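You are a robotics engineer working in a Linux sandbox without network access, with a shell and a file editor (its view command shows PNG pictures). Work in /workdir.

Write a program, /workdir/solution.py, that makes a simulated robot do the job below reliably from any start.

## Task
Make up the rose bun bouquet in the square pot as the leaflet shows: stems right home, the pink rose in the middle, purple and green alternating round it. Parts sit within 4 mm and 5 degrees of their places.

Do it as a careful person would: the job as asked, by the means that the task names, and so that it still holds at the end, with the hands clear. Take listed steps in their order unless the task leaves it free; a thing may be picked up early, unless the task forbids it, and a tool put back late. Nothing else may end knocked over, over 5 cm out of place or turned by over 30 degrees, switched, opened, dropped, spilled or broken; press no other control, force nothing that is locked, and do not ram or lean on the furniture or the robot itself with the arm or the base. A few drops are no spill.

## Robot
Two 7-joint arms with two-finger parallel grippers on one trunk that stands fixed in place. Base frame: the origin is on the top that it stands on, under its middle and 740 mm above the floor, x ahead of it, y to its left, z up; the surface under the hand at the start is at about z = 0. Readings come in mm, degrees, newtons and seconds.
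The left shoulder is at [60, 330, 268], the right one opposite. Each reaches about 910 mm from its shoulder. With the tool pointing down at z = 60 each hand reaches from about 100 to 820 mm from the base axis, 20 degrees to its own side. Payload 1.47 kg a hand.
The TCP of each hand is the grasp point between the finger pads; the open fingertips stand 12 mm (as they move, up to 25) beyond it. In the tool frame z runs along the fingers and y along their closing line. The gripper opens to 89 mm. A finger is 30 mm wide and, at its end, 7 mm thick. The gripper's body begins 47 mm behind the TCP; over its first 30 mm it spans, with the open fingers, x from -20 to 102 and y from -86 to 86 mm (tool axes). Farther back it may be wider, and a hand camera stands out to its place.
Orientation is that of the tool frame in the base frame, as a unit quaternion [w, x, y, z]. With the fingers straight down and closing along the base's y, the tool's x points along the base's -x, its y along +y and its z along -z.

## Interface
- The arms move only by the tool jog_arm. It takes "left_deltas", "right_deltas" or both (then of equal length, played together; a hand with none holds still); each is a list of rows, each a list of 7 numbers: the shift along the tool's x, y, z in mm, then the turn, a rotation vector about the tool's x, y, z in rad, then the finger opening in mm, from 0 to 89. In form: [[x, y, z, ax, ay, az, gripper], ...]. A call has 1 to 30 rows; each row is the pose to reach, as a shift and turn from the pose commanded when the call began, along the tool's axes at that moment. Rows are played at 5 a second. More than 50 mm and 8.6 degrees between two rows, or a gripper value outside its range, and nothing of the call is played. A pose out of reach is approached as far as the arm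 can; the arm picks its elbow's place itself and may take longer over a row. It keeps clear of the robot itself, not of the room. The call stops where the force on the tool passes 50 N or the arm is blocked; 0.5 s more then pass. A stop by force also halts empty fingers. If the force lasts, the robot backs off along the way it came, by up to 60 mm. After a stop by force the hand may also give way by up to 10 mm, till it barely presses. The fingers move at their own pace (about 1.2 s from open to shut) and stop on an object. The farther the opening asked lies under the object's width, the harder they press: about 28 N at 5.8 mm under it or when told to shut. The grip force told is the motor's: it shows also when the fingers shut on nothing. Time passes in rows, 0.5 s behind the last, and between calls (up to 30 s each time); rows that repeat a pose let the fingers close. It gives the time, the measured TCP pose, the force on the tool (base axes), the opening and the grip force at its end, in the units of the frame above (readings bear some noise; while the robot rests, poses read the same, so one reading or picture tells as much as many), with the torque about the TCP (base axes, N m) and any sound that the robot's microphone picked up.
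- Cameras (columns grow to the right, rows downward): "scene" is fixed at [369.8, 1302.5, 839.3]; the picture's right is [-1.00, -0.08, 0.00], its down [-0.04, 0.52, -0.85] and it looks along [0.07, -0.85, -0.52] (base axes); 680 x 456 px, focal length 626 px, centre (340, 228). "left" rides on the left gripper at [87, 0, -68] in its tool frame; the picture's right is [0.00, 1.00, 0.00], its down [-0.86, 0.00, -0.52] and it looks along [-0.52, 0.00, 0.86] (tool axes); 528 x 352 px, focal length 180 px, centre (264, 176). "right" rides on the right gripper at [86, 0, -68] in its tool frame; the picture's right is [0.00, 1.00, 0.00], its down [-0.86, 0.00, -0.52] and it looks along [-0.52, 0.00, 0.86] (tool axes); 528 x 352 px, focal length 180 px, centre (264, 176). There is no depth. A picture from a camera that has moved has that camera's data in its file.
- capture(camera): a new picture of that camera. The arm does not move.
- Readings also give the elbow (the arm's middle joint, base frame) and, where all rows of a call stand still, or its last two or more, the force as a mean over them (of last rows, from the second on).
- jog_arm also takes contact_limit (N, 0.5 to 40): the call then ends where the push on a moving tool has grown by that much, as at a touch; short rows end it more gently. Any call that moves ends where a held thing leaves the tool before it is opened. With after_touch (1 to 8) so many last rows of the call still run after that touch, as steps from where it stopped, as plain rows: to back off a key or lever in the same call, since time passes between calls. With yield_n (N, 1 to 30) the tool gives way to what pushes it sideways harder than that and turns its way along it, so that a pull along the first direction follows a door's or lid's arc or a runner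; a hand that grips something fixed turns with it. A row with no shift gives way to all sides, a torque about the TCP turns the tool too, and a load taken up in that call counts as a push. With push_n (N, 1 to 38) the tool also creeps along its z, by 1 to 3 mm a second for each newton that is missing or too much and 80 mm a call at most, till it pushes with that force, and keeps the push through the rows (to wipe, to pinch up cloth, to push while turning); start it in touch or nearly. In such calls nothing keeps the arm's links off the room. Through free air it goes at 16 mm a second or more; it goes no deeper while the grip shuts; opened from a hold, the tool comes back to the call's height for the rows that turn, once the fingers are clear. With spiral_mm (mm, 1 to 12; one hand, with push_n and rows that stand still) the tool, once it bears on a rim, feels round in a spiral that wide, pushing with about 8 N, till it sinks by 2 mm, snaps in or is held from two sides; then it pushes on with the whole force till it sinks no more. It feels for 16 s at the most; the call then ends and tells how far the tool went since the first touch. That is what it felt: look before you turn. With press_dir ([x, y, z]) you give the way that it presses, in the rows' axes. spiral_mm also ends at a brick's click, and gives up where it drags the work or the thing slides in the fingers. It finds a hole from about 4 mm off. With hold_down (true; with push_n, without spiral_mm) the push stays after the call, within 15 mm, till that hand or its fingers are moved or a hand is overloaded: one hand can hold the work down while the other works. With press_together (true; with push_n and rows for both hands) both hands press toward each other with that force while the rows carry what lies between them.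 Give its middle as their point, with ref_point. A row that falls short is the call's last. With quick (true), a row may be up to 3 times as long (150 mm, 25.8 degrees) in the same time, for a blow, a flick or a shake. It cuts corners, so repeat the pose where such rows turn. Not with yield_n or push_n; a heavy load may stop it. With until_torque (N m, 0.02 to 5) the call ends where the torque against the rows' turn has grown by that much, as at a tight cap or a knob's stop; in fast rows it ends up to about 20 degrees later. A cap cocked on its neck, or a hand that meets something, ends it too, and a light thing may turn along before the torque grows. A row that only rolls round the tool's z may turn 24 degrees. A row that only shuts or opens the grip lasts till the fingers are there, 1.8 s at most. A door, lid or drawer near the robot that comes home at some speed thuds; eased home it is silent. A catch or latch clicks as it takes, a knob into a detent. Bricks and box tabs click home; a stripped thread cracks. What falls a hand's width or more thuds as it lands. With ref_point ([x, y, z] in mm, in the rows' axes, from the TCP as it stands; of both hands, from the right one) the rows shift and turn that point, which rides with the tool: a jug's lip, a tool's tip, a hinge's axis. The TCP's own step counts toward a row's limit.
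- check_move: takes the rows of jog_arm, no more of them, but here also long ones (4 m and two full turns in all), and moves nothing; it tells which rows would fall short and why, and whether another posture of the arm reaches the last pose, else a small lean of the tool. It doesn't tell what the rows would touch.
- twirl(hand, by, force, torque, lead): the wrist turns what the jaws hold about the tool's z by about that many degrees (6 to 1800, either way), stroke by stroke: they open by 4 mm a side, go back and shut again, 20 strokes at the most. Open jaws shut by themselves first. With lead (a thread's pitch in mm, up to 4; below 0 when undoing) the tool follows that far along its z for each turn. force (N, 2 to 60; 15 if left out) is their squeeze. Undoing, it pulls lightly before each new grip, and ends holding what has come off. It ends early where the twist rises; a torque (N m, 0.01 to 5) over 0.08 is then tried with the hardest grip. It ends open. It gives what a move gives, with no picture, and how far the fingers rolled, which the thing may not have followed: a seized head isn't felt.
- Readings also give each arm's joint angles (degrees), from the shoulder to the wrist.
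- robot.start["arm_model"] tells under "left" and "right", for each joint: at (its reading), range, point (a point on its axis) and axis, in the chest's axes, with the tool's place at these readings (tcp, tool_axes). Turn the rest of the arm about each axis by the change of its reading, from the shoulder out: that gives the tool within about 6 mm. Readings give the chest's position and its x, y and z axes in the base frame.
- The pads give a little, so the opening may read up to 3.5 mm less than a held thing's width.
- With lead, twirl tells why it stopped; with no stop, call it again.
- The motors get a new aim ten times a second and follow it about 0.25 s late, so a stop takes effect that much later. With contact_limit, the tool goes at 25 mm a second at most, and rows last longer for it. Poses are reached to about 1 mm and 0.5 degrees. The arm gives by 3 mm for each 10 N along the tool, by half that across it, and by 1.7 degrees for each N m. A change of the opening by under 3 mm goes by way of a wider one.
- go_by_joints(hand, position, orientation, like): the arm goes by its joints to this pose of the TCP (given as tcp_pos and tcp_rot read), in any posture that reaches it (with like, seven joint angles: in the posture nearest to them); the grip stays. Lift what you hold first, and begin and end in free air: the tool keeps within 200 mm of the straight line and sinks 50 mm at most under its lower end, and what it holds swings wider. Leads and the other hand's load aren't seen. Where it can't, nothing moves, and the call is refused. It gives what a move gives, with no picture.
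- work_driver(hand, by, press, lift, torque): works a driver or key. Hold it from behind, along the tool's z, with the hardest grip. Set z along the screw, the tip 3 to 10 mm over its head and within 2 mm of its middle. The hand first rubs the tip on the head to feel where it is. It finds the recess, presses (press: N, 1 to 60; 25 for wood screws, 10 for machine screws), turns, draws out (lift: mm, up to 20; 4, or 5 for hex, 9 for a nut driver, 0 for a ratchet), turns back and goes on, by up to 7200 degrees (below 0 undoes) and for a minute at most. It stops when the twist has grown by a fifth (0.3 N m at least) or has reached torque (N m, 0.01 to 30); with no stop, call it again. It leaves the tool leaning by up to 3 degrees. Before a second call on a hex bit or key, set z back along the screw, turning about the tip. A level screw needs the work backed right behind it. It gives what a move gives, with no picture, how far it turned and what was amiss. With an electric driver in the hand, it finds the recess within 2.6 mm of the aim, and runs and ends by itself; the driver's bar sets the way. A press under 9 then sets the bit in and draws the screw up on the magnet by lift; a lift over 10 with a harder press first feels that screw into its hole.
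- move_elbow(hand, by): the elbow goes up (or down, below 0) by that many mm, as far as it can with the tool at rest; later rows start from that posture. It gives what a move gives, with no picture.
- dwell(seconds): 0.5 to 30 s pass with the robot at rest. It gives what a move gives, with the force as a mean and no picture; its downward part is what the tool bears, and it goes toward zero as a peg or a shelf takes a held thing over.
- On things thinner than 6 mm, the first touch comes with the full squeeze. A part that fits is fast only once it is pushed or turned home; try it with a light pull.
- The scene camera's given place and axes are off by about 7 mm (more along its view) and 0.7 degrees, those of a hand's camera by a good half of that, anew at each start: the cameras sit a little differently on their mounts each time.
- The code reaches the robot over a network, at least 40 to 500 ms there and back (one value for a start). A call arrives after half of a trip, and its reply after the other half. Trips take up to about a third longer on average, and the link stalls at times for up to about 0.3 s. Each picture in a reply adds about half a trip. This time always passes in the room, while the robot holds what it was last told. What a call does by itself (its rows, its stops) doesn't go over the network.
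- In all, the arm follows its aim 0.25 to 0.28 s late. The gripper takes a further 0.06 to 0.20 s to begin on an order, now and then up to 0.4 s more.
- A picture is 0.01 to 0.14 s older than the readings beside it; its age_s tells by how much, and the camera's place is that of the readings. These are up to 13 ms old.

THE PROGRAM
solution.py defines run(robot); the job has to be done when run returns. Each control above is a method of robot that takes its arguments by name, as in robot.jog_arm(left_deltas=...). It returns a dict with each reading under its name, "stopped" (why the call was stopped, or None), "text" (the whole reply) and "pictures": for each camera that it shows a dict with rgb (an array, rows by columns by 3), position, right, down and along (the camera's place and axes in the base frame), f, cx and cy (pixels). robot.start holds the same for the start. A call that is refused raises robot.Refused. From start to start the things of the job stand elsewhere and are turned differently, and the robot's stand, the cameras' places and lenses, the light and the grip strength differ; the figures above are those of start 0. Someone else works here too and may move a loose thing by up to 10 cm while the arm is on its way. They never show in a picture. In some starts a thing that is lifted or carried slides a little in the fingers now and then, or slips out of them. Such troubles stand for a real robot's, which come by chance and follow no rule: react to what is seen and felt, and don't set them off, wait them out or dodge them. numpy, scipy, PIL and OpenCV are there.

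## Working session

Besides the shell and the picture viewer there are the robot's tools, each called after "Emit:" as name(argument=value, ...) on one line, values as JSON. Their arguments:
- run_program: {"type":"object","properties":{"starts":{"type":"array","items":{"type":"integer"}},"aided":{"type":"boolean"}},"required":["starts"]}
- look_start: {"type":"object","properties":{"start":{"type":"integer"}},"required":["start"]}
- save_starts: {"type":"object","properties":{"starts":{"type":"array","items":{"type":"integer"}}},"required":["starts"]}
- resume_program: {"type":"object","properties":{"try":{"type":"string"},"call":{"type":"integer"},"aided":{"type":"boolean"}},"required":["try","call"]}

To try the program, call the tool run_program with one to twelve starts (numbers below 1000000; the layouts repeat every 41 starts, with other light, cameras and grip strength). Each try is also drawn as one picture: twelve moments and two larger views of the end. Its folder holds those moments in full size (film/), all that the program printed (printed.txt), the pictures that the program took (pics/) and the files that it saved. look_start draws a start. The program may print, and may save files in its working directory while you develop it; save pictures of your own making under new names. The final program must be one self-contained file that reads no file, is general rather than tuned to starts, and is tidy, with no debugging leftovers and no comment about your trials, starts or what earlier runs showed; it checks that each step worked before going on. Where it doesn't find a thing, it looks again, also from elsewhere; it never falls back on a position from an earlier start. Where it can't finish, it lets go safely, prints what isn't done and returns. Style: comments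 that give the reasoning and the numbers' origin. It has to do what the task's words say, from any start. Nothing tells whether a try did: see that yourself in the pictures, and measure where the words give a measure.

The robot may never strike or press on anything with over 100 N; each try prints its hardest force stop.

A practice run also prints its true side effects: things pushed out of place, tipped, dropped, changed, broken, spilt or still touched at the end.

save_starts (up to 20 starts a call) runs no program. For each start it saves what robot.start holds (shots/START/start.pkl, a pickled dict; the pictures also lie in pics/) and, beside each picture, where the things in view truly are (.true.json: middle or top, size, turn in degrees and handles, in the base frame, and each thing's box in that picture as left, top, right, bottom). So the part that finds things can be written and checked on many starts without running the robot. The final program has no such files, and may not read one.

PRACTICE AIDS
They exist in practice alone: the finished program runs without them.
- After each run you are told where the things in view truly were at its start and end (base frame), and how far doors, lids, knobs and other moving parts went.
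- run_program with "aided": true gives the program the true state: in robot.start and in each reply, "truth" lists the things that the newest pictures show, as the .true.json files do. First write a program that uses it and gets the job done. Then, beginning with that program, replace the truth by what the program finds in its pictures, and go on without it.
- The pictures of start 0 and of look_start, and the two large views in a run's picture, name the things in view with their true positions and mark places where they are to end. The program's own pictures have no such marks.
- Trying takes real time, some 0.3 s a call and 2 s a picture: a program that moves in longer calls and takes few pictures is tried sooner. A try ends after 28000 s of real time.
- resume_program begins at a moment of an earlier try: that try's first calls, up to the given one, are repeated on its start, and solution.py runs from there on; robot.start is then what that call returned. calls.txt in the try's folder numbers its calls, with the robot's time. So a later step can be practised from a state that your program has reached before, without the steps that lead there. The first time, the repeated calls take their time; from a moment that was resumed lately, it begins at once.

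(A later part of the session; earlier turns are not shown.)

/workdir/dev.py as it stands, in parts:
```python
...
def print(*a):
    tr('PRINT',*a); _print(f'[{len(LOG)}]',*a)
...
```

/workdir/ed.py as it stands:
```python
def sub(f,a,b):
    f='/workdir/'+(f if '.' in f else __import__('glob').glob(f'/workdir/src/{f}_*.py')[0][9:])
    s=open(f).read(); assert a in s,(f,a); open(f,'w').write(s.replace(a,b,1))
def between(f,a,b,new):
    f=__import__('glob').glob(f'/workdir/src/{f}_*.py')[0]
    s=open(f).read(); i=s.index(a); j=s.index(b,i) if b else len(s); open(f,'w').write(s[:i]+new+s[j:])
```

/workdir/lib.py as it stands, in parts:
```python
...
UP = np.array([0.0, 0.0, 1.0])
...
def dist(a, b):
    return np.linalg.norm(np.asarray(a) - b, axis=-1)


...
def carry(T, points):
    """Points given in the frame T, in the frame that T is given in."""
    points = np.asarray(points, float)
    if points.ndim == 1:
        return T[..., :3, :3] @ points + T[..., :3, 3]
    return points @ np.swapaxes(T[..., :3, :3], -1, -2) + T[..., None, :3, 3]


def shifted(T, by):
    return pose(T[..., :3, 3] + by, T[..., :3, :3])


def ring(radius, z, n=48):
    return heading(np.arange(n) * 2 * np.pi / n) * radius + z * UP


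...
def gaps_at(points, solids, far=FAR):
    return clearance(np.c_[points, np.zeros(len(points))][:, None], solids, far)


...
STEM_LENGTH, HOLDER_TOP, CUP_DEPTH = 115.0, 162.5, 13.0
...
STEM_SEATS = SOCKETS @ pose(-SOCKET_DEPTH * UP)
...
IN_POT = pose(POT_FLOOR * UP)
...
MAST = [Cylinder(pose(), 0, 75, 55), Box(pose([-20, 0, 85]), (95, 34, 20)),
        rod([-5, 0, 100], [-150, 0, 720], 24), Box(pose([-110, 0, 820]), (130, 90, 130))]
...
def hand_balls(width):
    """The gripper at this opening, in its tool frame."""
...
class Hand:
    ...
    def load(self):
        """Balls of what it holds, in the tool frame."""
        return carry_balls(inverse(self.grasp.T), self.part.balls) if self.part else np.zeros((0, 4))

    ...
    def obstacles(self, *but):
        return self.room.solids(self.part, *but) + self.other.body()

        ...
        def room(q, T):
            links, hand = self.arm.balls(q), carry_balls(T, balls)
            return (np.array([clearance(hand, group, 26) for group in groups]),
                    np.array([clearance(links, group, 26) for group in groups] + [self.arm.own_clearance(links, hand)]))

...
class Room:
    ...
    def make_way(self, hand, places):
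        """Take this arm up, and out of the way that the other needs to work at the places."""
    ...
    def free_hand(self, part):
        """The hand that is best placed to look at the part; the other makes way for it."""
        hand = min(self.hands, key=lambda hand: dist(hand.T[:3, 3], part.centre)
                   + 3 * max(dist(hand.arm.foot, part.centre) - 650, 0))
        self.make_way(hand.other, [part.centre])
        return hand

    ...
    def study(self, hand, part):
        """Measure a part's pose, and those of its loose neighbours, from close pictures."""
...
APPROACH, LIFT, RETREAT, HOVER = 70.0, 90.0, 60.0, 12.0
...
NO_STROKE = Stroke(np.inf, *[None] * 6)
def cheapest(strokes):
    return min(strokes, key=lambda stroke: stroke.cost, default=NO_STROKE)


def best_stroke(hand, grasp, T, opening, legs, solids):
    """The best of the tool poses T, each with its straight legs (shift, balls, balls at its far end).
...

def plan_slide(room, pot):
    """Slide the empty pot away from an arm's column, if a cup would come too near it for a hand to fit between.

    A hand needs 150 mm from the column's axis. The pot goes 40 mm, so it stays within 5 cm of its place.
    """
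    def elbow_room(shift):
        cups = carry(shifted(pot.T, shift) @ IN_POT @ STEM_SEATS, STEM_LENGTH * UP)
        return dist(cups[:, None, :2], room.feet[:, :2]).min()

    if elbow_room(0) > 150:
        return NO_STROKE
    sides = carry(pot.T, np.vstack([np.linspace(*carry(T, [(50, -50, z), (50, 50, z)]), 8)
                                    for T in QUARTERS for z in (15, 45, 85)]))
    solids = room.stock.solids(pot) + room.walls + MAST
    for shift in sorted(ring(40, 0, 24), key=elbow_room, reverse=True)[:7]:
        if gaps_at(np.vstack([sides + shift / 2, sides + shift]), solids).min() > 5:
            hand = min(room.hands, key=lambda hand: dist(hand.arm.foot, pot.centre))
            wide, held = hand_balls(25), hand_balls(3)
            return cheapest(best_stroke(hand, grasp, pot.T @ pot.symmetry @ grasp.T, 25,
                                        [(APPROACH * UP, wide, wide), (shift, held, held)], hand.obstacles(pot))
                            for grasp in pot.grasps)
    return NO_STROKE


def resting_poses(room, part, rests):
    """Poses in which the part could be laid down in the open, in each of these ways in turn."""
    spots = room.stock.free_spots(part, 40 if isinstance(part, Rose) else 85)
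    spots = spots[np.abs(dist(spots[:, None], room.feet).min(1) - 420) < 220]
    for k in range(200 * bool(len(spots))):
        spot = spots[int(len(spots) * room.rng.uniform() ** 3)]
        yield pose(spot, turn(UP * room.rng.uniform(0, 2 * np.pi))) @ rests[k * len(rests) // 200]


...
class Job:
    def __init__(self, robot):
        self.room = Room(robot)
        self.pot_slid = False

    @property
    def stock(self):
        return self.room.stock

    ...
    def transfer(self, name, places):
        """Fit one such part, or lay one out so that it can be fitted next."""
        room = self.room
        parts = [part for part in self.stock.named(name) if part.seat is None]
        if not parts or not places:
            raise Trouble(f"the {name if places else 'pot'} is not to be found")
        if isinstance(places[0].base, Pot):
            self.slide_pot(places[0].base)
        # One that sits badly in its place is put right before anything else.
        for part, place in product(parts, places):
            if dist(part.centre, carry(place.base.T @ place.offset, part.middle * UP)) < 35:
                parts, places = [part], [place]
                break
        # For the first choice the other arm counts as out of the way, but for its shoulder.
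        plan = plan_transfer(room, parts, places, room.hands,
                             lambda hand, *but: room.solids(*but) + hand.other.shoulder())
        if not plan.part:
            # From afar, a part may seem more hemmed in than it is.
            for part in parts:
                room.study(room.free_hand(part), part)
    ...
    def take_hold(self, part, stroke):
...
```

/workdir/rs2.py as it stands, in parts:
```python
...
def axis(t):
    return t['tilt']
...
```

```bash
cd /workdir && cat src/h_hand.py && cat dev.py | head -120
```

```text
# ------------------------------------------------------------------ moving

# About how far each joint carries the arm's outer parts in a radian, in units of 500 mm; ways are
# checked every 0.03 of these, which is less than the room that is kept round the hand.
SWEEP, CHECK_STEP = np.array([1.3, 1.3, 1, 1, 0.5, 0.5, 0.25]), 0.03


def passable(a, b, free):
    q = np.linspace(a, b, 3 + int(dist(a * SWEEP, b * SWEEP) / CHECK_STEP))[1:-1]
    return free(q[len(q) // 8::6]).all() and free(q).all()


def grow_trees(ends, aims, free, rounds=70, steps=12):
    """A chain of postures between the ends, or None.

    A tree grows from each end, toward random postures and toward the other tree, till they meet.
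    """
    nodes, parents = [end[None] for end in ends], [[-1], [-1]]

    def branch(side, k):
        return [] if k < 0 else [nodes[side][k]] + branch(side, parents[side][k])

    for count, side in product(range(rounds), (0, 1)):
        tree, other = cKDTree(nodes[side] * SWEEP), nodes[1 - side]
        # Of the other tree's newest nodes, those that are nearest.
        newest = np.arange(len(other))[-20:]
        joins = newest[np.argsort(tree.query(other[newest] * SWEEP)[0])[:4]]
        goals = np.vstack([other[joins], aims(16, min(0.3 + 0.03 * count, 1.2))])
        far, start = tree.query(goals * SWEEP)
        share = np.minimum(np.outer(CHECK_STEP / np.maximum(far, 1e-6), np.arange(1, steps + 1)), 1)
        q = nodes[side][start, None] + share[..., None] * (goals - nodes[side][start])[:, None]
        got = np.cumprod(free(q.reshape(-1, 7)).reshape(-1, steps), 1).sum(1)
        for k, join in enumerate(joins):
            if got[k] == steps and passable(q[k, -1], goals[k], free):
                way = branch(side, start[k])[::-1] + branch(1 - side, join)
                return way[::-1] if side else way
        grown = np.flatnonzero(got > 1)
        nodes[side] = np.vstack([nodes[side], q[grown, got[grown] - 1]])
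        parents[side] += list(start[grown])
    return None


class Hand:
    """One arm with its gripper and camera."""

    def __init__(self, robot, name, room):
        self.robot, self.name, self.room = robot, name, room
        self.arm = Arm(robot.start, name)
        self.camera = Camera(robot.start["pictures"][name], robot.start[name + "_tcp_pos"])
        self.other = None
        self.part = self.grasp = None  # what it holds, and how
        self.bias = np.eye(4)  # the pose that this part seems to have, in the frame of the one that it has
        self.shunned = []  # postures that it failed to get to
        self.mishaps = []  # places where it failed to take a part
        self.read(robot.start)
        self.opening = min(self.width, OPEN)

    def read(self, reply):
        w, x, y, z = reply[self.name + "_tcp_rot"]
        self.T = pose(reply[self.name + "_tcp_pos"], Rotation.from_quat([x, y, z, w]).as_matrix())
        self.q = np.radians(reply[self.name + "_joint angles"])
        self.width = reply[self.name + "_width"]
        self.squeeze = reply[self.name + "_finger_force"]
        if self.part:
            self.part.T = self.T @ inverse(self.grasp.T)

    @property
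    def load(self):
        """Balls of what it holds, in the tool frame."""
        return carry_balls(inverse(self.grasp.T), self.part.balls) if self.part else np.zeros((0, 4))

    def grips(self, grasp):
        """Whether the fingers bear on something as wide as that grasp takes."""
        return self.squeeze > 3 and abs(self.width - grasp.width) < 3.5

    def look(self):
        picture = self.robot.capture(camera=self.name)["pictures"][self.name]
        body = [self.arm.balls(self.q)[0, :14], self.other.shape(self.other.q), MAST_BALLS,
                self.arm.column_balls, self.other.arm.column_balls]
        return View(picture, self.camera, self.foreground(), np.vstack(body))

    def blank_view(self):
        """A view that tells what this camera can see past its own fingers and their load."""
        return View(self.robot.start["pictures"][self.name], self.camera, self.foreground())

    def foreground(self):
        load = [carry(inverse(self.grasp.T), piece) for piece in self.part.shape] if self.part else []
        return hand_outline(self.width) + load

    def balls(self):
        return np.vstack([hand_balls(self.width), self.load])

    def shape(self, q):
        """The larger balls of this arm and its hand in a posture."""
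        hand = hand_balls(OPEN)
        hand = np.vstack([hand[hand[:, 3] > 6], [(0, y, -5, 22) for y in (-48, 48)]])
        return np.vstack([self.arm.balls(q)[0], carry_balls(self.arm.forward(q)[0], hand)])

    def body(self):
        """This arm as obstacles for the other."""
        return self.arm.column + [Balls(self.shape(self.q) + [0, 0, 0, 12])]

    def shoulder(self):
        """What of this arm cannot make way for the other."""
        return self.arm.column + [Cylinder(pose(self.arm.foot), 205, 450, 105)]

    def link_clearance(self, q, balls, solids):
        """For postures q: how clear the links are of the solids, and the hand (balls) of its own arm."""
        links, hand = self.arm.balls(q), carry_balls(self.arm.forward(q), balls)
        return np.minimum(clearance(links, solids), self.arm.own_clearance(links, hand))

    def clearances(self, q, balls, solids):
        """For postures q: the clearance of the hand (balls), and that of the links."""
        return clearance(carry_balls(self.arm.forward(q), balls), solids), self.link_clearance(q, balls, solids)

    def obstacles(self, *but):
        return self.room.solids(self.part, *but) + self.other.body()

    def cost(self, q):
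        """How little the arm likes postures: those that are awkward, far off, have failed, or tip a heavy load."""
        failed = sum(np.abs(q - bad).max(1) < 0.3 for bad in self.shunned)
        return (self.arm.awkwardness(q) + 0.03 * np.abs(q - self.q).sum(1) + 6 * failed
                + 30 * np.maximum(self.load_tilt(q) - 10 * DEG, 0))

    def load_tilt(self, q):
        """How far a heavy load is tipped in these postures."""
        if self.part and self.part.heavy:
            return angle_between((self.arm.forward(q) @ inverse(self.grasp.T))[:, :3, 2], UP)
        return np.zeros(len(q))

    def righted(self, q):
        """Postures near q in which the load hangs plumb."""
        T = self.arm.forward(q)
        load = frame(UP, (T @ inverse(self.grasp.T))[:, :3, 0])
        return self.arm.track(pose(T[:, :3, 3], load @ self.grasp.T[:3, :3]), q)[0]

    def jog(self, poses, opening=None, **options):
        """Play the poses as rows. Returns why the call was stopped, or None."""
        if opening is not None:
            self.opening = float(np.clip(opening, 0, OPEN))
        steps = inverse(self.T) @ np.array(poses)
        rows = np.c_[steps[:, :3, 3], turn_of(steps[:, :3, :3]), np.full(len(steps), self.opening)]
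        try:
            reply = self.robot.jog_arm(**{self.name + "_deltas": rows.tolist()}, **options)
        except self.robot.Refused as refusal:
            raise Trouble(f"a move of the {self.name} hand was refused: {refusal}")
        self.read(reply)
        return reply["stopped"]

    def line(self, goal, step=25.0, **options):
        """Go straight to the pose. Returns why the call was stopped, or None."""
        start = self.T
        shift, spin = goal[:3, 3] - start[:3, 3], turn_of(goal[:3, :3] @ start[:3, :3].T)
        n = int(np.clip(np.ceil(max(np.linalg.norm(shift) / step, np.linalg.norm(spin) / 0.1)), 1, 30))
        share = np.arange(1, n + 1)[:, None] / n
        return self.jog(pose(start[:3, 3] + share * shift, turn(share * spin) @ start[:3, :3]), **options)

    def reach(self, goal, step=25.0, **options):
        """Go straight to the pose, and make sure of being there."""
        stopped = self.line(goal, step, **options)
        miss = inverse(goal) @ self.T
        if stopped or np.linalg.norm(miss[:3, 3]) > 5 or np.linalg.norm(turn_of(miss[:3, :3])) > 2.5 * DEG:
            raise Trouble(f"the {self.name} hand fell short ({stopped or 'out of reach'})")

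    def grip(self, opening):
        """Move the fingers and wait for them."""
        self.jog([self.T] * 2, opening)

    def press(self, direction, force, **options):
        """Creep that way till the push has that force."""
        self.jog([self.T] * 10, push_n=force, press_dir=(direction @ self.T[:3, :3]).tolist(), **options)

    def free_test(self, ends, solids):
        """A function that tells which postures may be passed through on the way between the two ends."""
        balls = self.balls()
        tips = self.arm.forward(ends)[:, :3, 3]
        # What the arm seems to touch at either end is reckoned apart, or that would excuse other touches.
        body = np.concatenate([self.arm.balls(ends), carry_balls(self.arm.forward(ends), balls)], 1)
        touched = [solid for solid in solids if clearance(body, [solid]).min() < 3]
        groups = [[solid] for solid in touched] + [[solid for solid in solids if solid not in touched]]

        def room(q, T):
            links, hand = self.arm.balls(q), carry_balls(T, balls)
            return (np.array([clearance(hand, group, 26) for group in groups]),
                    np.array([clearance(links, group, 26) for group in groups] + [self.arm.own_clearance(links, hand)]))

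        hand_room, link_room = (gaps[:, None] for gaps in room(ends, self.arm.forward(ends)))
        most_tilt = max(self.load_tilt(ends).max() + 5 * DEG, 22 * DEG)

        def free(q):
            # 25 mm round the hand and 10 round the links, but no more than the ends have while near them.
            T = self.arm.forward(q)
            hand, links = room(q, T)
            away = dist(T[:, None, :3, 3], tips) + 60 * np.abs(q[:, None] - ends).max(2)
            return ((hand > np.minimum((hand_room - 1.5 + 0.12 * away).min(2), 25)).all(0)
                    & (links > np.minimum((link_room - 3 + 0.03 * away).min(2), 10)).all(0)
                    & (self.load_tilt(q) < most_tilt))

        return free

    def route(self, goal, solids):
        """Postures that lead to the goal by straight moves of the joints, clear of the solids."""
        ends = np.array([self.q, goal])
        free = self.free_test(ends, solids)

        def aims(count, spread):
            # Near the straight way at first. Leaning back lifts the hand and draws it in.
            q = ends[0] + rng.uniform(-0.2, 1.2, (count, 1)).clip(0, 1) * (ends[1] - ends[0])
            q += spread * rng.normal(size=q.shape) * [1, 0.8, 0.5, 0.8, 1, 1, 1]
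            q[:, 1] = np.maximum(q[:, 1] - spread * rng.uniform(0, 1, count), -MOST_LEAN)
            q = self.righted(q) if self.part and self.part.heavy else q
            return np.clip(q, self.arm.low + 0.12, self.arm.high - 0.12)

        rng = self.room.rng
        way = ends if passable(*ends, free) else grow_trees(ends, aims, free)
        if way is None:
            raise Hitch(f"no free way for the {self.name} arm")
        # Cut the corners, from either end.
        for _ in range(2):
            kept = [way[0]]
            while len(way) > 1:
                way = way[next((k for k in range(len(way) - 1, 1, -1) if passable(way[0], way[k], free)), 1):]
                kept.append(way[0])
            way = kept[::-1]
        return way[1:]

    def legs(self, a, b):
        """Split a move of the joints till each leg keeps well within go_by_joints' bounds."""
        tips = self.arm.forward(np.linspace(a, b, 13))[:, :3, 3]
        if (dist(tips, np.linspace(tips[0], tips[-1], 13)).max() < 110
                and tips[:, 2].min() > min(tips[0, 2], tips[-1, 2]) - 30):
            return [b]
        return self.legs(a, (a + b) / 2) + self.legs((a + b) / 2, b)

    def go(self, goal):
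        """Bring the arm into the posture by a free way."""
        if np.abs(goal - self.q).max() < 0.3 * DEG:
            return
        try:
            for _ in range(4):
                way = self.route(goal, self.obstacles())
                legs = [leg for a, b in zip([self.q, *way], way) for leg in self.legs(a, b)]
                # The robot has the last word on its elbow; where that ends up elsewhere, the way is planned anew.
                for leg in legs[:-1]:
                    self.swing(leg)
                    if np.ptp(self.arm.balls(np.array([leg, self.q])), axis=0).max() > 20:
                        break
                else:
                    return self.swing(goal)
            raise Hitch(f"the {self.name} arm does not keep to its way")
        except Hitch:
            self.shunned.append(goal)
            raise

    def swing(self, q, halvings=3):
        """One straight move of the joints; one that is refused as a whole often passes in parts."""
        T = self.arm.forward(q)[0]
        x, y, z, w = Rotation.from_matrix(T[:3, :3]).as_quat().tolist()
        try:
            reply = self.robot.go_by_joints(hand=self.name, position=T[:3, 3].tolist(),
                                            orientation=[w, x, y, z], like=np.degrees(q).tolist())
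        except self.robot.Refused as refusal:
            if not halvings:
                raise Hitch(f"a move of the {self.name} arm was refused: {refusal}")
            self.swing((self.q + q) / 2, halvings - 1)
            return self.swing(q, halvings - 1)
        self.read(reply)
        if reply["stopped"]:
            raise Trouble(f"the {self.name} arm was stopped: {reply['stopped']}")

    def go_to_best(self, q, cost):
        """Go to the cheapest of the postures that is clear and can be got to; tells which, or None."""
        if not len(q):
            return None
        hand, links = self.clearances(q, self.balls(), self.obstacles())
        clear = np.flatnonzero((hand > 25) & (links > 15))
        for k in clear[np.argsort(cost[clear])][:4]:
            try:
                self.go(q[k])
                return k
            except Hitch:
                continue
        return None



import pickle,time,traceback
np.set_printoptions(suppress=True,precision=1,linewidth=200)
TR=[]; LOG=[]; TRUTH=[[]]
def tr(*a): TR.append(f'[{len([1 for k,r in LOG if not isinstance(r,str)])}] '+' '.join(map(str,a)))
class Rec:
    def __init__(s,r): s.r=r; s.start=r.start; s.Refused=r.Refused; s.n=0
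    def __getattr__(s,k):
        f=getattr(s.r,k)
        def g(**kw):
            try: r=f(**kw)
            except s.Refused as e:
                LOG.append((k,str(e))); tr('REFUSED',k,e,{a:np.round(b,1).tolist() if a!='hand' else b for a,b in kw.items() if 'delt' not in a}); raise
            q=dict(r)
            if r.get('pictures'): q['pictures']={c:{a:b for a,b in p.items() if a!='rgb'} for c,p in r['pictures'].items()}
            LOG.append((k,q))
            if r.get('truth'): TRUTH[0]=r['truth']
            if k=='capture': tr('  pic',s.n,kw['camera']); s.n+=1
            else:
                h=kw.get('hand') or ('left' if 'left_deltas' in kw else 'right')
                extra=[l[:230].replace('the force on the tool changed by as much as was asked; the commanded pose now lies on the row\'s line, as far along as the tool got','touch') for l in r['text'].split('\n') if l and not l.startswith(('time','left_','right_','chest','left joints','right joints'))]
                if extra or 'contact_limit' in kw or 'push_n' in kw: tr('  ',k,h,r[h+'_tcp_pos'],'F',r[h+'_ft_force'],'w',r[h+'_width'],r[h+'_finger_force'],extra or '')
            return r
        return g
def truth_err(name,T,part):
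    best=''
    ts=[t for t in TRUTH[0] if {'pot':'gift','holder':'holder','stem':'cupped'}.get(name,name.split()[0]+' steamed') in t['name']]
    if ts:
        c=carry(T,UP*{'pot':43.5,'holder':81.7,'stem':57.5}.get(name,20.8)); t=min(ts,key=lambda t:dist(t['centre'],c))
        best=f"err {c-t['centre']} tilt {np.degrees(angle_between(T[:3,2],UP)):.1f}/{t['tilt']}"
    return best
_fit=Stock.fit
def fit_(self,part,views,slack,*a,**k):
    r=_fit(self,part,views,slack,*a,**k)
    if len(views)<5:
        d=inverse(k.get('T',part.T))@r.T
        tr('    fit',part.name,len(views),'H' if slack is IN_FINGERS else 'S' if slack is SLIDING else 'A',f'{r.share:.2f}/{r.seen}','moved',part.moved_to(r.T).centre-part.moved_to(k.get('T',part.T)).centre,f'{np.degrees(np.linalg.norm(turn_of(d[:3,:3]))):.1f}',truth_err(part.name,r.T,part))
    return r
Stock.fit=fit_
def wrap(cls,name,before=None,after=None):
    f=getattr(cls,name) if isinstance(cls,type) else cls[name]
    def g(*a,**k):
        if before: tr(name,before(*a,**k))
        t=time.process_time(); r=f(*a,**k)
        if after: tr(name,'->',after(r,*a,**k),f'{time.process_time()-t:.1f}s')
        return r
    setattr(cls,name,g) if isinstance(cls,type) else cls.__setitem__(name,g)
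def lean(g): return f'{np.degrees(np.arctan2(-g.T[2,0],-g.T[2,2])):.0f}/{g.width:.0f}'
wrap(globals(),'plan_transfer',after=lambda p,*a:f"{p.part.name} {p.part.centre} cost {p.cost:.1f} {p.pick.hand.name} {lean(p.pick.grasp)} open {p.pick.opening} "+('direct' if p.rest is None else f'relay {p.rest[:3,3]}') if p.part else 'NONE')
wrap(Room,'survey',after=lambda r,s:f"{len(s.views)} views, walls {len(s.walls)}, missing {s.stock.missing()} "+' '.join(f"{p.name[:3]}{'*' if p.seat is not None else ''}{p.centre.round()}" for p in s.stock.parts))
for n in ('slide_pot','pick','fit','lay_down','insert','inspect','leave'): wrap(Job,n,before=lambda *a:'')
_print=print
def print(*a):
    tr('PRINT',*a); _print(f'[{len(LOG)}]',*a)
_run=run
def run(robot):
    t=time.process_time()
    try: _run(Rec(robot))
    except BaseException:
        tr(traceback.format_exc()); _print(traceback.format_exc()[-600:])
    open('trace.txt','w').write('\n'.join(TR)); pickle.dump((robot.start,LOG),open('log.pkl','wb'))
    _print('cpu',round(time.process_time()-t))
```

```bash
cd /workdir && for d in runs/01[5-9]* runs/02*; do grep -H "not where it was\|has shifted" $d/printed.txt 2>/dev/null | head -3 | sed 's#runs/##; s#/printed.txt##'; done | grep -i "pot\|holder"; python - <<'E'
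import json,glob,numpy as np
for s in range(30):
    fs=glob.glob(f'shots/{s}/**/*.true.json',recursive=True)
    if not fs: print(s,'none'); continue
    for f in fs:
        d=json.load(open(f))
        things=d if isinstance(d,list) else d.get('things',d)
        p=[t for t in things if 'pot' in t['name'] and 'plant' not in t['name']]
        if p:
            t=p[0]; c=np.array(t.get('middle',t.get('top')))
            print(s,t['name'],c.round(0),int(min(np.hypot(c[0]-60,c[1]-330),np.hypot(c[0]-60,c[1]+330)))); break
E
```

```text
018_start17:[183] Setback: the pot is not where it was.
018_start17:[227] Setback: the pot is not where it was.
018_start17:[447] Setback: the pot is not where it was.
019_start4:[79] Setback: the holder is not where it was.
023_start42:[59] Setback: the pot is not where it was.
023_start48:[58] Setback: the pot is not where it was.
025_start44:[69] Setback: the pot has shifted.
025_start44:[91] Setback: the pot is not where it was.AttributeError: 'NoneType' object has no attribute 'rint'

The above exception was the direct cause of the following exception:

Traceback (most recent call last):
  File "<stdin>", line 11, in <module>
TypeError: loop of ufunc does not support argument 0 of type NoneType which has no callable rint method
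```

```bash
cd /workdir && python - <<'E'
import json,glob,numpy as np
for s in range(30):
    fs=glob.glob(f'shots/{s}/**/*.true.json',recursive=True)
    for f in fs:
        d=json.load(open(f))
        things=d if isinstance(d,list) else d.get('things',d)
        p=[t for t in things if 'gift' in t['name']]
        if p:
            t=p[0]; c=np.array(t['centre'])
            print(s,t['name'],c.round(0),int(min(np.hypot(c[0]-60,c[1]-330),np.hypot(c[0]-60,c[1]+330)))); break
E
for d in runs/01[0-9]* runs/02*; do grep -H "not where it was\|has shifted" $d/printed.txt 2>/dev/null | head -2 | sed 's#runs/##; s#/printed.txt##'; done | cut -c1-100 | tail -60
```

```text
0 square gift pot [346. 177.  44.] 324
1 square gift pot [414. 241.  44.] 365
2 square gift pot [ 364. -281.   44.] 307
3 square gift pot [213. 239.  44.] 178
4 square gift pot [405. 235.  44.] 357
5 square gift pot [418. -30.  44.] 467
6 square gift pot [419. 253.  44.] 367
7 square gift pot [280. 323.  44.] 220
8 square gift pot [377. 209.  44.] 339
9 square gift pot [384. 242.  44.] 335
10 square gift pot [378. 188.  44.] 348
11 square gift pot [399.  11.  44.] 465
12 square gift pot [354. 159.  44.] 340
13 square gift pot [395. 376.  44.] 338
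14 square gift pot [400. 181.  44.] 371
15 square gift pot [396. 127.  44.] 392
16 square gift pot [482. 196.  44.] 442
17 square gift pot [232. 331.  44.] 172
18 square gift pot [373. 229.  44.] 328
19 square gift pot [399. 161.  44.] 378
20 square gift pot [326. 204.  44.] 294
21 square gift pot [457. 187.  44.] 421
22 square gift pot [382. 196.  44.] 348
23 square gift pot [368. 180.  44.] 342
24 square gift pot [409. 149.  44.] 393
25 square gift pot [452. 230.  44.] 404
26 square gift pot [264.  85.  44.] 318
27 square gift pot [549. 278.  44.] 491
28 square gift pot [427.  99.  44.] 433
29 square gift pot [405. 250.  44.] 354
013_start26:[766] Setback: the green rose has shifted.
014_start10:[107] T the purple rose is not where it was
014_start14:[59] T the green rose has shifted
014_start14:[72] T the green rose has shifted
017_start10:[268] Setback: the green rose has shifted.
017_start10:[279] Setback: the green rose is not where it was.
017_start7:[199] Setback: the stem has shifted.
017_start7:[204] Setback: the stem is not where it was.
017_start8:[192] Setback: the stem has shifted.
017_start8:[197] Setback: the stem is not where it was.
018_start17:[183] Setback: the pot is not where it was.
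018_start17:[227] Setback: the pot is not where it was.
019_start17:[434] Setback: the stem is not where it was.
019_start17:[1454] Setback: the stem has shifted.
019_start19:[126] Setback: the stem has shifted.
019_start19:[132] Setback: the stem is not where it was.
019_start4:[79] Setback: the holder is not where it was.
022_start63:[340] Setback: the purple rose has shifted.
023_start42:[59] Setback: the pot is not where it was.
023_start43:[236] Setback: the stem has shifted.
023_start43:[253] Setback: the stem has shifted.
023_start48:[58] Setback: the pot is not where it was.
023_start68:[177] Setback: the stem has shifted.
024_start52:[145] Setback: the stem is not where it was.
025_start44:[69] Setback: the pot has shifted.
025_start44:[91] Setback: the pot is not where it was.
025_start84:[133] Setback: the stem is not where it was.
025_start93:[396] Setback: the pink rose has shifted.
025_start93:[408] Setback: the pink rose is not where it was.
```

```bash
cd /workdir && cat > e_.py <<'E'
from ed import *
between('k','def plan_slide(room, pot):','def resting_poses', '''def plan_slide(room, pot, homes):
    """Slide the empty pot away from an arm's column, if a cup would come too near it for a hand to fit between.

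    A hand needs 150 mm from the column's axis. The pot goes to 40 mm from one of its homes (where it
    stood at first, or where someone has put it), so it ends within 5 cm of its place.
    """
    def elbow_room(shift):
        cups = carry(shifted(pot.T, shift) @ IN_POT @ STEM_SEATS, STEM_LENGTH * UP)
        return dist(cups[:, None, :2], room.feet[:, :2]).min()

    if elbow_room(0) > 150:
        return NO_STROKE
    sides = carry(pot.T, np.vstack([np.linspace(*carry(T, [(50, -50, z), (50, 50, z)]), 8)
                                    for T in QUARTERS for z in (15, 45, 85)]))
    solids = room.stock.solids(pot) + room.walls + MAST
    shifts = np.vstack([(home - pot.centre) * [1, 1, 0] + ring(40, 0, 24) for home in homes])
    # The most room is best; where there is room enough, the shortest way.
    for shift in sorted(shifts, key=lambda shift: dist(shift, 0) / 10 - min(elbow_room(shift), 180))[:12]:
        swept = np.vstack([sides + part for part in np.linspace(0, shift, 6)[1:]])
        if elbow_room(shift) > elbow_room(0) + 10 and gaps_at(swept, solids).min() > 5:
            hand = min(room.hands, key=lambda hand: dist(hand.arm.foot, pot.centre))
            wide, held = hand_balls(25), hand_balls(3)
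            return cheapest(best_stroke(hand, grasp, pot.T @ pot.symmetry @ grasp.T, 25,
                                        [(APPROACH * UP, wide, wide), (shift, held, held)], hand.obstacles(pot))
                            for grasp in pot.grasps)
    return NO_STROKE


''')
sub('m','''        self.pot_slid = False
''','''        self.pot_homes = []
''')
sub('m','''        room = self.room
        if self.pot_slid or not plan_slide(room, pot).hand:
            return
        room.study(room.free_hand(pot), pot)
        stroke = plan_slide(room, pot)
        if stroke.hand:
            room.make_way(stroke.hand.other, [pot.centre])
            self.take_hold(pot, stroke)
            self.pot_slid = True
''','''        room, homes = self.room, self.pot_homes
        # Further from its homes than the robot ever slides it, it has been put there by someone.
        if all(dist(home, pot.centre) > 48 for home in homes):
            homes.append(pot.centre)
        if not plan_slide(room, pot, homes).hand:
            return
        room.study(room.free_hand(pot), pot)
        stroke = plan_slide(room, pot, homes)
        if stroke.hand:
            room.make_way(stroke.hand.other, [pot.centre])
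            self.take_hold(pot, stroke)
''')
E
python e_.py && cat ed.py && grep -n "plan_slide" -r src && grep -v '  pic' runs/025_start64/trace.txt | cut -c1-200 | sed -n '/^\[21[0-9]\]/,/^\[29[0-9]\]/p' | head -90
```

```text
def sub(f,a,b):
    f='/workdir/'+(f if '.' in f else __import__('glob').glob(f'/workdir/src/{f}_*.py')[0][9:])
    s=open(f).read(); assert a in s,(f,a); open(f,'w').write(s.replace(a,b,1))
def between(f,a,b,new):
    f=__import__('glob').glob(f'/workdir/src/{f}_*.py')[0]
    s=open(f).read(); i=s.index(a); j=s.index(b,i) if b else len(s); open(f,'w').write(s[:i]+new+s[j:])
src/k_plan.py:109:def plan_slide(room, pot, homes):
src/m_job.py:79:        if not plan_slide(room, pot, homes).hand:
src/m_job.py:82:        stroke = plan_slide(room, pot, homes)
[215]     fit stem 2 A 0.94/362 moved [ 0.3  0.5 -0.2] 2.6 err [-0.2  0.1 -0.5] tilt 77.2/78
[215]     fit stem 2 A 0.94/362 moved [ 0.3  0.5 -0.2] 2.6 err [-0.2  0.1 -0.5] tilt 77.2/78
[215] plan_transfer -> stem [542.5 627.6  23.9] cost 7.0 left 35/53 open 71 direct 0.8s
[215] pick 
[220]     fit stem 1 S 0.95/147 moved [-0.3  0.3 -0. ] 0.3 err [-0.3  0.4 -0.5] tilt 77.3/78
[221]    jog_arm left [545.6, 612.9, 33.8] F [0.6, -0.8, -0.6] w 70.8 0.0 
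[222]     fit stem 1 S 0.96/226 moved [ 0.1  0.2 -0.1] 0.1 err [-0.1  0.3 -0.5] tilt 77.3/78
[225]     fit stem 1 H 0.96/223 moved [-0.2  0.6 -0.6] 0.5 err [-0.1  0.2 -0.7] tilt 77.7/78
[225] fit 
[228]     fit stem 1 H 0.91/215 moved [-2.3  3.4  0.1] 1.5 err [-2.4  5.3  0.8] tilt 23.3/22
[228]     fit holder 1 S 0.81/91 moved [ 0.7 -0.5 -0. ] 1.2 err [-0.  -0.5 -0.3] tilt 0.0/0
[228] insert 
[230]    jog_arm left [355.7, 93.0, 207.8] F [-0.6, 0.4, 0.0] w 54.5 27.4 
[231]     fit stem 1 H 0.79/163 moved [-0.2  0.4  0.1] 0.2 err [-3.6  5.6  0.8] tilt 22.6/22
[231]     fit holder 1 S 0.77/222 moved [0.6 1.1 0.3] 0.3 err [-0.1  1.1 -0. ] tilt 0.0/0
[233]    jog_arm left [357.4, 95.9, 196.2] F [0.9, -0.5, 1.1] w 54.5 28.4 ['stopped in row 4 (left hand): touch']
[236]    jog_arm left [356.3, 98.3, 196.9] F [-0.4, -0.5, 0.4] w 54.5 28.1 ['stopped in row 5 (left hand): touch']
[239]    jog_arm left [359.5, 94.1, 195.6] F [0.0, 0.4, -0.9] w 54.5 28.2 ['stopped in row 4 (left hand): touch']
[246]     fit holder 2 S 0.95/379 moved [-0.2  0.6  0.1] 0.2 err [-1.   0.5 -0.2] tilt 0.1/0
[246]     fit holder 2 S 0.95/379 moved [-0.2  0.6  0.1] 0.2 err [-1.   0.5 -0.2] tilt 0.1/0
[246] insert 
[248]    jog_arm left [339.9, 98.5, 208.8] F [-0.3, 0.4, 0.5] w 54.5 28.1 
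[249]     fit stem 1 H 0.84/163 moved [ 0.4 -0.   0.1] 1.5 err [6.9 1.7 0.1] tilt 23.0/22
[251]    jog_arm left [341.1, 102.9, 197.5] F [-0.4, 0.1, 0.5] w 54.5 27.8 ['stopped in row 4 (left hand): touch']
[254]    jog_arm left [344.5, 103.7, 197.8] F [-0.6, -0.6, 0.3] w 54.5 28.0 ['stopped in row 5 (left hand): touch']
[257]    jog_arm left [341.3, 113.4, 167.3] F [-0.1, 0.3, 0.7] w 54.5 27.6 ['stopped in row 16 (left hand): touch']
[258]    jog_arm left [341.9, 112.3, 165.9] F [-0.6, -3.2, 10.8] w 54.5 28.0 
[260] inspect 
[265]     fit holder 2 S 0.88/288 moved [ 0.9  0.7 -0.2] 0.2 err [-0.1  0.2 -0.5] tilt 0.1/0
[265]     fit stem 2 A 0.00/112 moved [0. 0. 0.] 0.0 err [25.2  7.1 13.3] tilt 22.5/45
[269]     fit holder 4 S 0.77/680 moved [-0.2 -0.4  0.3] 0.2 err [-0.2 -0.1  0. ] tilt 0.1/0
[269]     fit stem 4 A 0.13/253 moved [-7.   2.1 -5.3] 13.2 err [14.9  0.1  5.3] tilt 9.5/45
[269]     fit stem 4 A 0.13/253 moved [-7.   2.1 -5.3] 13.2 err [14.9  0.1  5.3] tilt 9.5/45
[269] PRINT Setback: the stem is not in its place.
[308] survey -> 14 views, walls 2, missing [] hol*[369. 179. 141.] pot*[369. 179.  50.] ste*[382. 235. 154.] ste*[313. 192. 154.] ste*[425. 166. 154.] ste[319. 108. 128.] gre[ 242. -136.   27.] gre[12
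[308] inspect 
[314]     fit holder 2 S 0.95/296 moved [ 0.6  0.7 -0.1] 0.1 err [-0.4 -0.2 -0.4] tilt 0.1/0
[314]     fit holder 2 A 0.94/299 moved [ 0.   0.  -0.3] 0.4 err [-0.3 -0.1 -0.6] tilt 0.4/0
[314]     fit stem 2 A 0.94/95 moved [-0.6  0.7 -2.1] 2.1 err [ 0.1 -0.1 -1.5] tilt 23.5/22
[314]     fit stem 2 A 0.98/101 moved [ 0.4 -0.1 -0.5] 2.1 err [ 0.3 -2.1 -0.3] tilt 22.2/22
[314]     fit stem 2 A 1.00/143 moved [ 0.9  0.5 -1.1] 3.2 err [-1.4 -0.5 -0.5] tilt 23.6/22
[318]     fit holder 2 S 0.95/307 moved [0.5 0.2 0.3] 0.2 err [ 0.1  0.  -0. ] tilt 0.2/0
[318]     fit stem 2 A 0.77/179 moved [-0.4  0.1 -0.5] 2.0 err [ 1.1 -0.5  0. ] tilt 23.4/22
[318]     fit holder 2 A 0.96/309 moved [-0.  -0.   0.6] 0.4 err [ 0.1 -0.   0.3] tilt 0.4/0
[318]     fit stem 2 A 0.94/82 moved [-0.4  0.5 -1.4] 2.9 err [-1.3  0.6 -1.9] tilt 19.7/22
[318]     fit stem 2 A 1.00/74 moved [ 0.9  0.3 -0.9] 2.7 err [-1.2 -0.7 -0.2] tilt 23.9/22
[318] plan_transfer -> stem [318.9 107.8 127.9] cost 8.1 left 25/53 open 71 direct 1.4s
[325]     fit stem 2 A 0.98/234 moved [ 0.4 -0.5  3.7] 11.1 err [ 0.8 -0.5  0.5] tilt 45.1/45
[325]     fit stem 2 A 0.98/234 moved [ 0.4 -0.5  3.7] 11.1 err [ 0.8 -0.5  0.5] tilt 45.1/45
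[325] plan_transfer -> stem [319.4 107.3 131.5] cost 7.1 left 25/53 open 71 direct 1.2s
[325] pick 
[329]     fit stem 1 S 0.98/87 moved [ 0.5  0.2 -0. ] 2.3 err [ 2.3 -1.   0.5] tilt 45.1/45
[330]    jog_arm left [317.2, 94.6, 145.3] F [-0.3, -0.5, 0.4] w 71.0 0.0 
[331]     fit stem 1 S 0.94/162 moved [ 0.6  0.4 -0.1] 0.7 err [ 1.7 -0.4  0.3] tilt 44.8/45
[334]     fit stem 1 H 0.82/167 moved [-0.3  1.  -1.1] 2.7 err [-0.1  1.4  0.1] tilt 43.7/44
[334] fit 
[337]     fit stem 1 H 0.88/206 moved [-0.2  0.5 -0.1] 0.5 err [-0.4  1.4  0.1] tilt 22.5/23
[337]     fit holder 1 S 0.88/121 moved [-2.4  0.  -0. ] 0.7 err [-0.3  0.1 -0.3] tilt 0.0/0
[337] insert 
[339]    jog_arm left [354.6, 94.1, 209.9] F [-0.8, -0.7, 0.1] w 52.2 27.6 
[340]     fit stem 1 H 0.87/107 moved [ 0.1 -0.4 -0. ] 0.5 err [ 0.5  0.8 -0.5] tilt 21.6/22
[340]     fit holder 1 S 0.71/186 moved [-2.2  0.8  0.1] 0.4 err [-0.   0.8 -0.2] tilt 0.0/0
[342]    jog_arm left [357.4, 108.2, 173.0] F [0.4, 0.4, -1.3] w 52.2 27.7 ['stopped in row 13 (left hand): touch']
[343]    jog_arm left [358.7, 109.6, 167.7] F [-3.8, -1.9, 11.4] w 52.2 27.5 
[345] inspect 
[349]     fit holder 2 S 0.72/330 moved [-0.3 -0.6 -0. ] 0.4 err [-0.2 -0.6 -0.3] tilt 0.1/0
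[349]     fit stem 2 A 0.95/104 moved [-0.8  0.7 -0.9] 2.3 err [ 0.2 -0.3 -1.1] tilt 20.8/22
[349]     fit holder 2 A 0.73/336 moved [-0. -0. -0.] 0.2 err [-0.2 -0.7 -0.3] tilt 0.2/0
[349]     fit stem 2 A 0.58/149 moved [-1.1  3.9 -2.2] 2.0 err [-0.3  2.5 -2. ] tilt 22.3/22
[349]     fit stem 2 A 0.67/166 moved [ 0.2  1.5 -0.8] 2.3 err [ 0.2 -1.3 -0.6] tilt 22.3/22
[349]     fit stem 2 A 0.87/141 moved [ 1.1  2.9 -1.9] 2.2 err [-0.4  0.6 -1.5] tilt 22.9/22
[354]     fit holder 2 S 0.95/251 moved [-0.3  0.5  0.2] 0.3 err [-0.4 -0.1 -0.1] tilt 0.1/0
[354]     fit stem 2 A 0.98/152 moved [-0.1  0.  -0.1] 2.1 err [ 1.  -1.9  0.5] tilt 23.7/22
[354]     fit holder 2 A 0.94/254 moved [ 0.  -0.1  0.5] 0.3 err [-0.4 -0.2  0.2] tilt 0.3/0
[354]     fit stem 2 A 0.93/40 moved [-1.9 -0.3 -1. ] 2.4 err [-2.4 -2.3 -0.9] tilt 21.7/22
[354]     fit stem 2 A 0.98/167 moved [ 0.9  1.3 -0.1] 2.1 err [-0.6  0.8  0.2] tilt 22.7/22
[354]     fit stem 2 A 0.96/72 moved [-0.4 -0.5  0.3] 2.1 err [-1.1 -0.9  0.1] tilt 20.5/22
[354] plan_transfer -> green rose [121.7  44.7  18.4] cost 6.0 right 14/47 open 64.8 direct 3.6s
[362]     fit green rose 2 A 0.97/142 moved [0.4 0.9 0.1] 0.4 err [-0.9  1.6 -0.7] tilt 1.0/0
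[362]     fit green rose 2 A 0.97/142 moved [0.4 0.9 0.1] 0.4 err [-0.9  1.6 -0.7] tilt 1.0/0
[362] plan_transfer -> green rose [122.1  45.6  19. ] cost 8.0 right 14/47 open 64.8 direct 0.8s
[362] pick 
[365]     fit green rose 1 S 1.00/72 moved [ 0.2  0.  -0.1] 0.0 err [-0.7  1.6 -0.3] tilt 0.0/0
[366]    jog_arm right [128.7, 45.2, 39.2] F [0.6, 0.0, 0.3] w 64.3 0.0 
[367]     fit green rose 1 S 0.90/111 moved [ 0.2  0.  -0.2] 0.0 err [-0.8  1.6 -0.4] tilt 0.0/0
[369]     fit green rose 1 H 0.99/107 moved [-3.4  1.5 -3.4] 0.6 err [-4.9  1.5 -3.4] tilt 0.5/0
[371]     fit green rose 1 H 0.97/106 moved [-0.2  0.3 -0.2] 0.4 err [-4.5  2.1 -2.9] tilt 0.8/0
[371] fit 
[373]     fit green rose 1 H 0.96/107 moved [-0.1  0.2 -0.1] 0.3 err [-3.5  2.3 -4.5] tilt 22.0/22
[373]     fit holder 1 S 0.97/87 moved [-0.7 -0.4 -0. ] 0.1 err [-1.1 -0.4 -0.3] tilt 0.0/0
```

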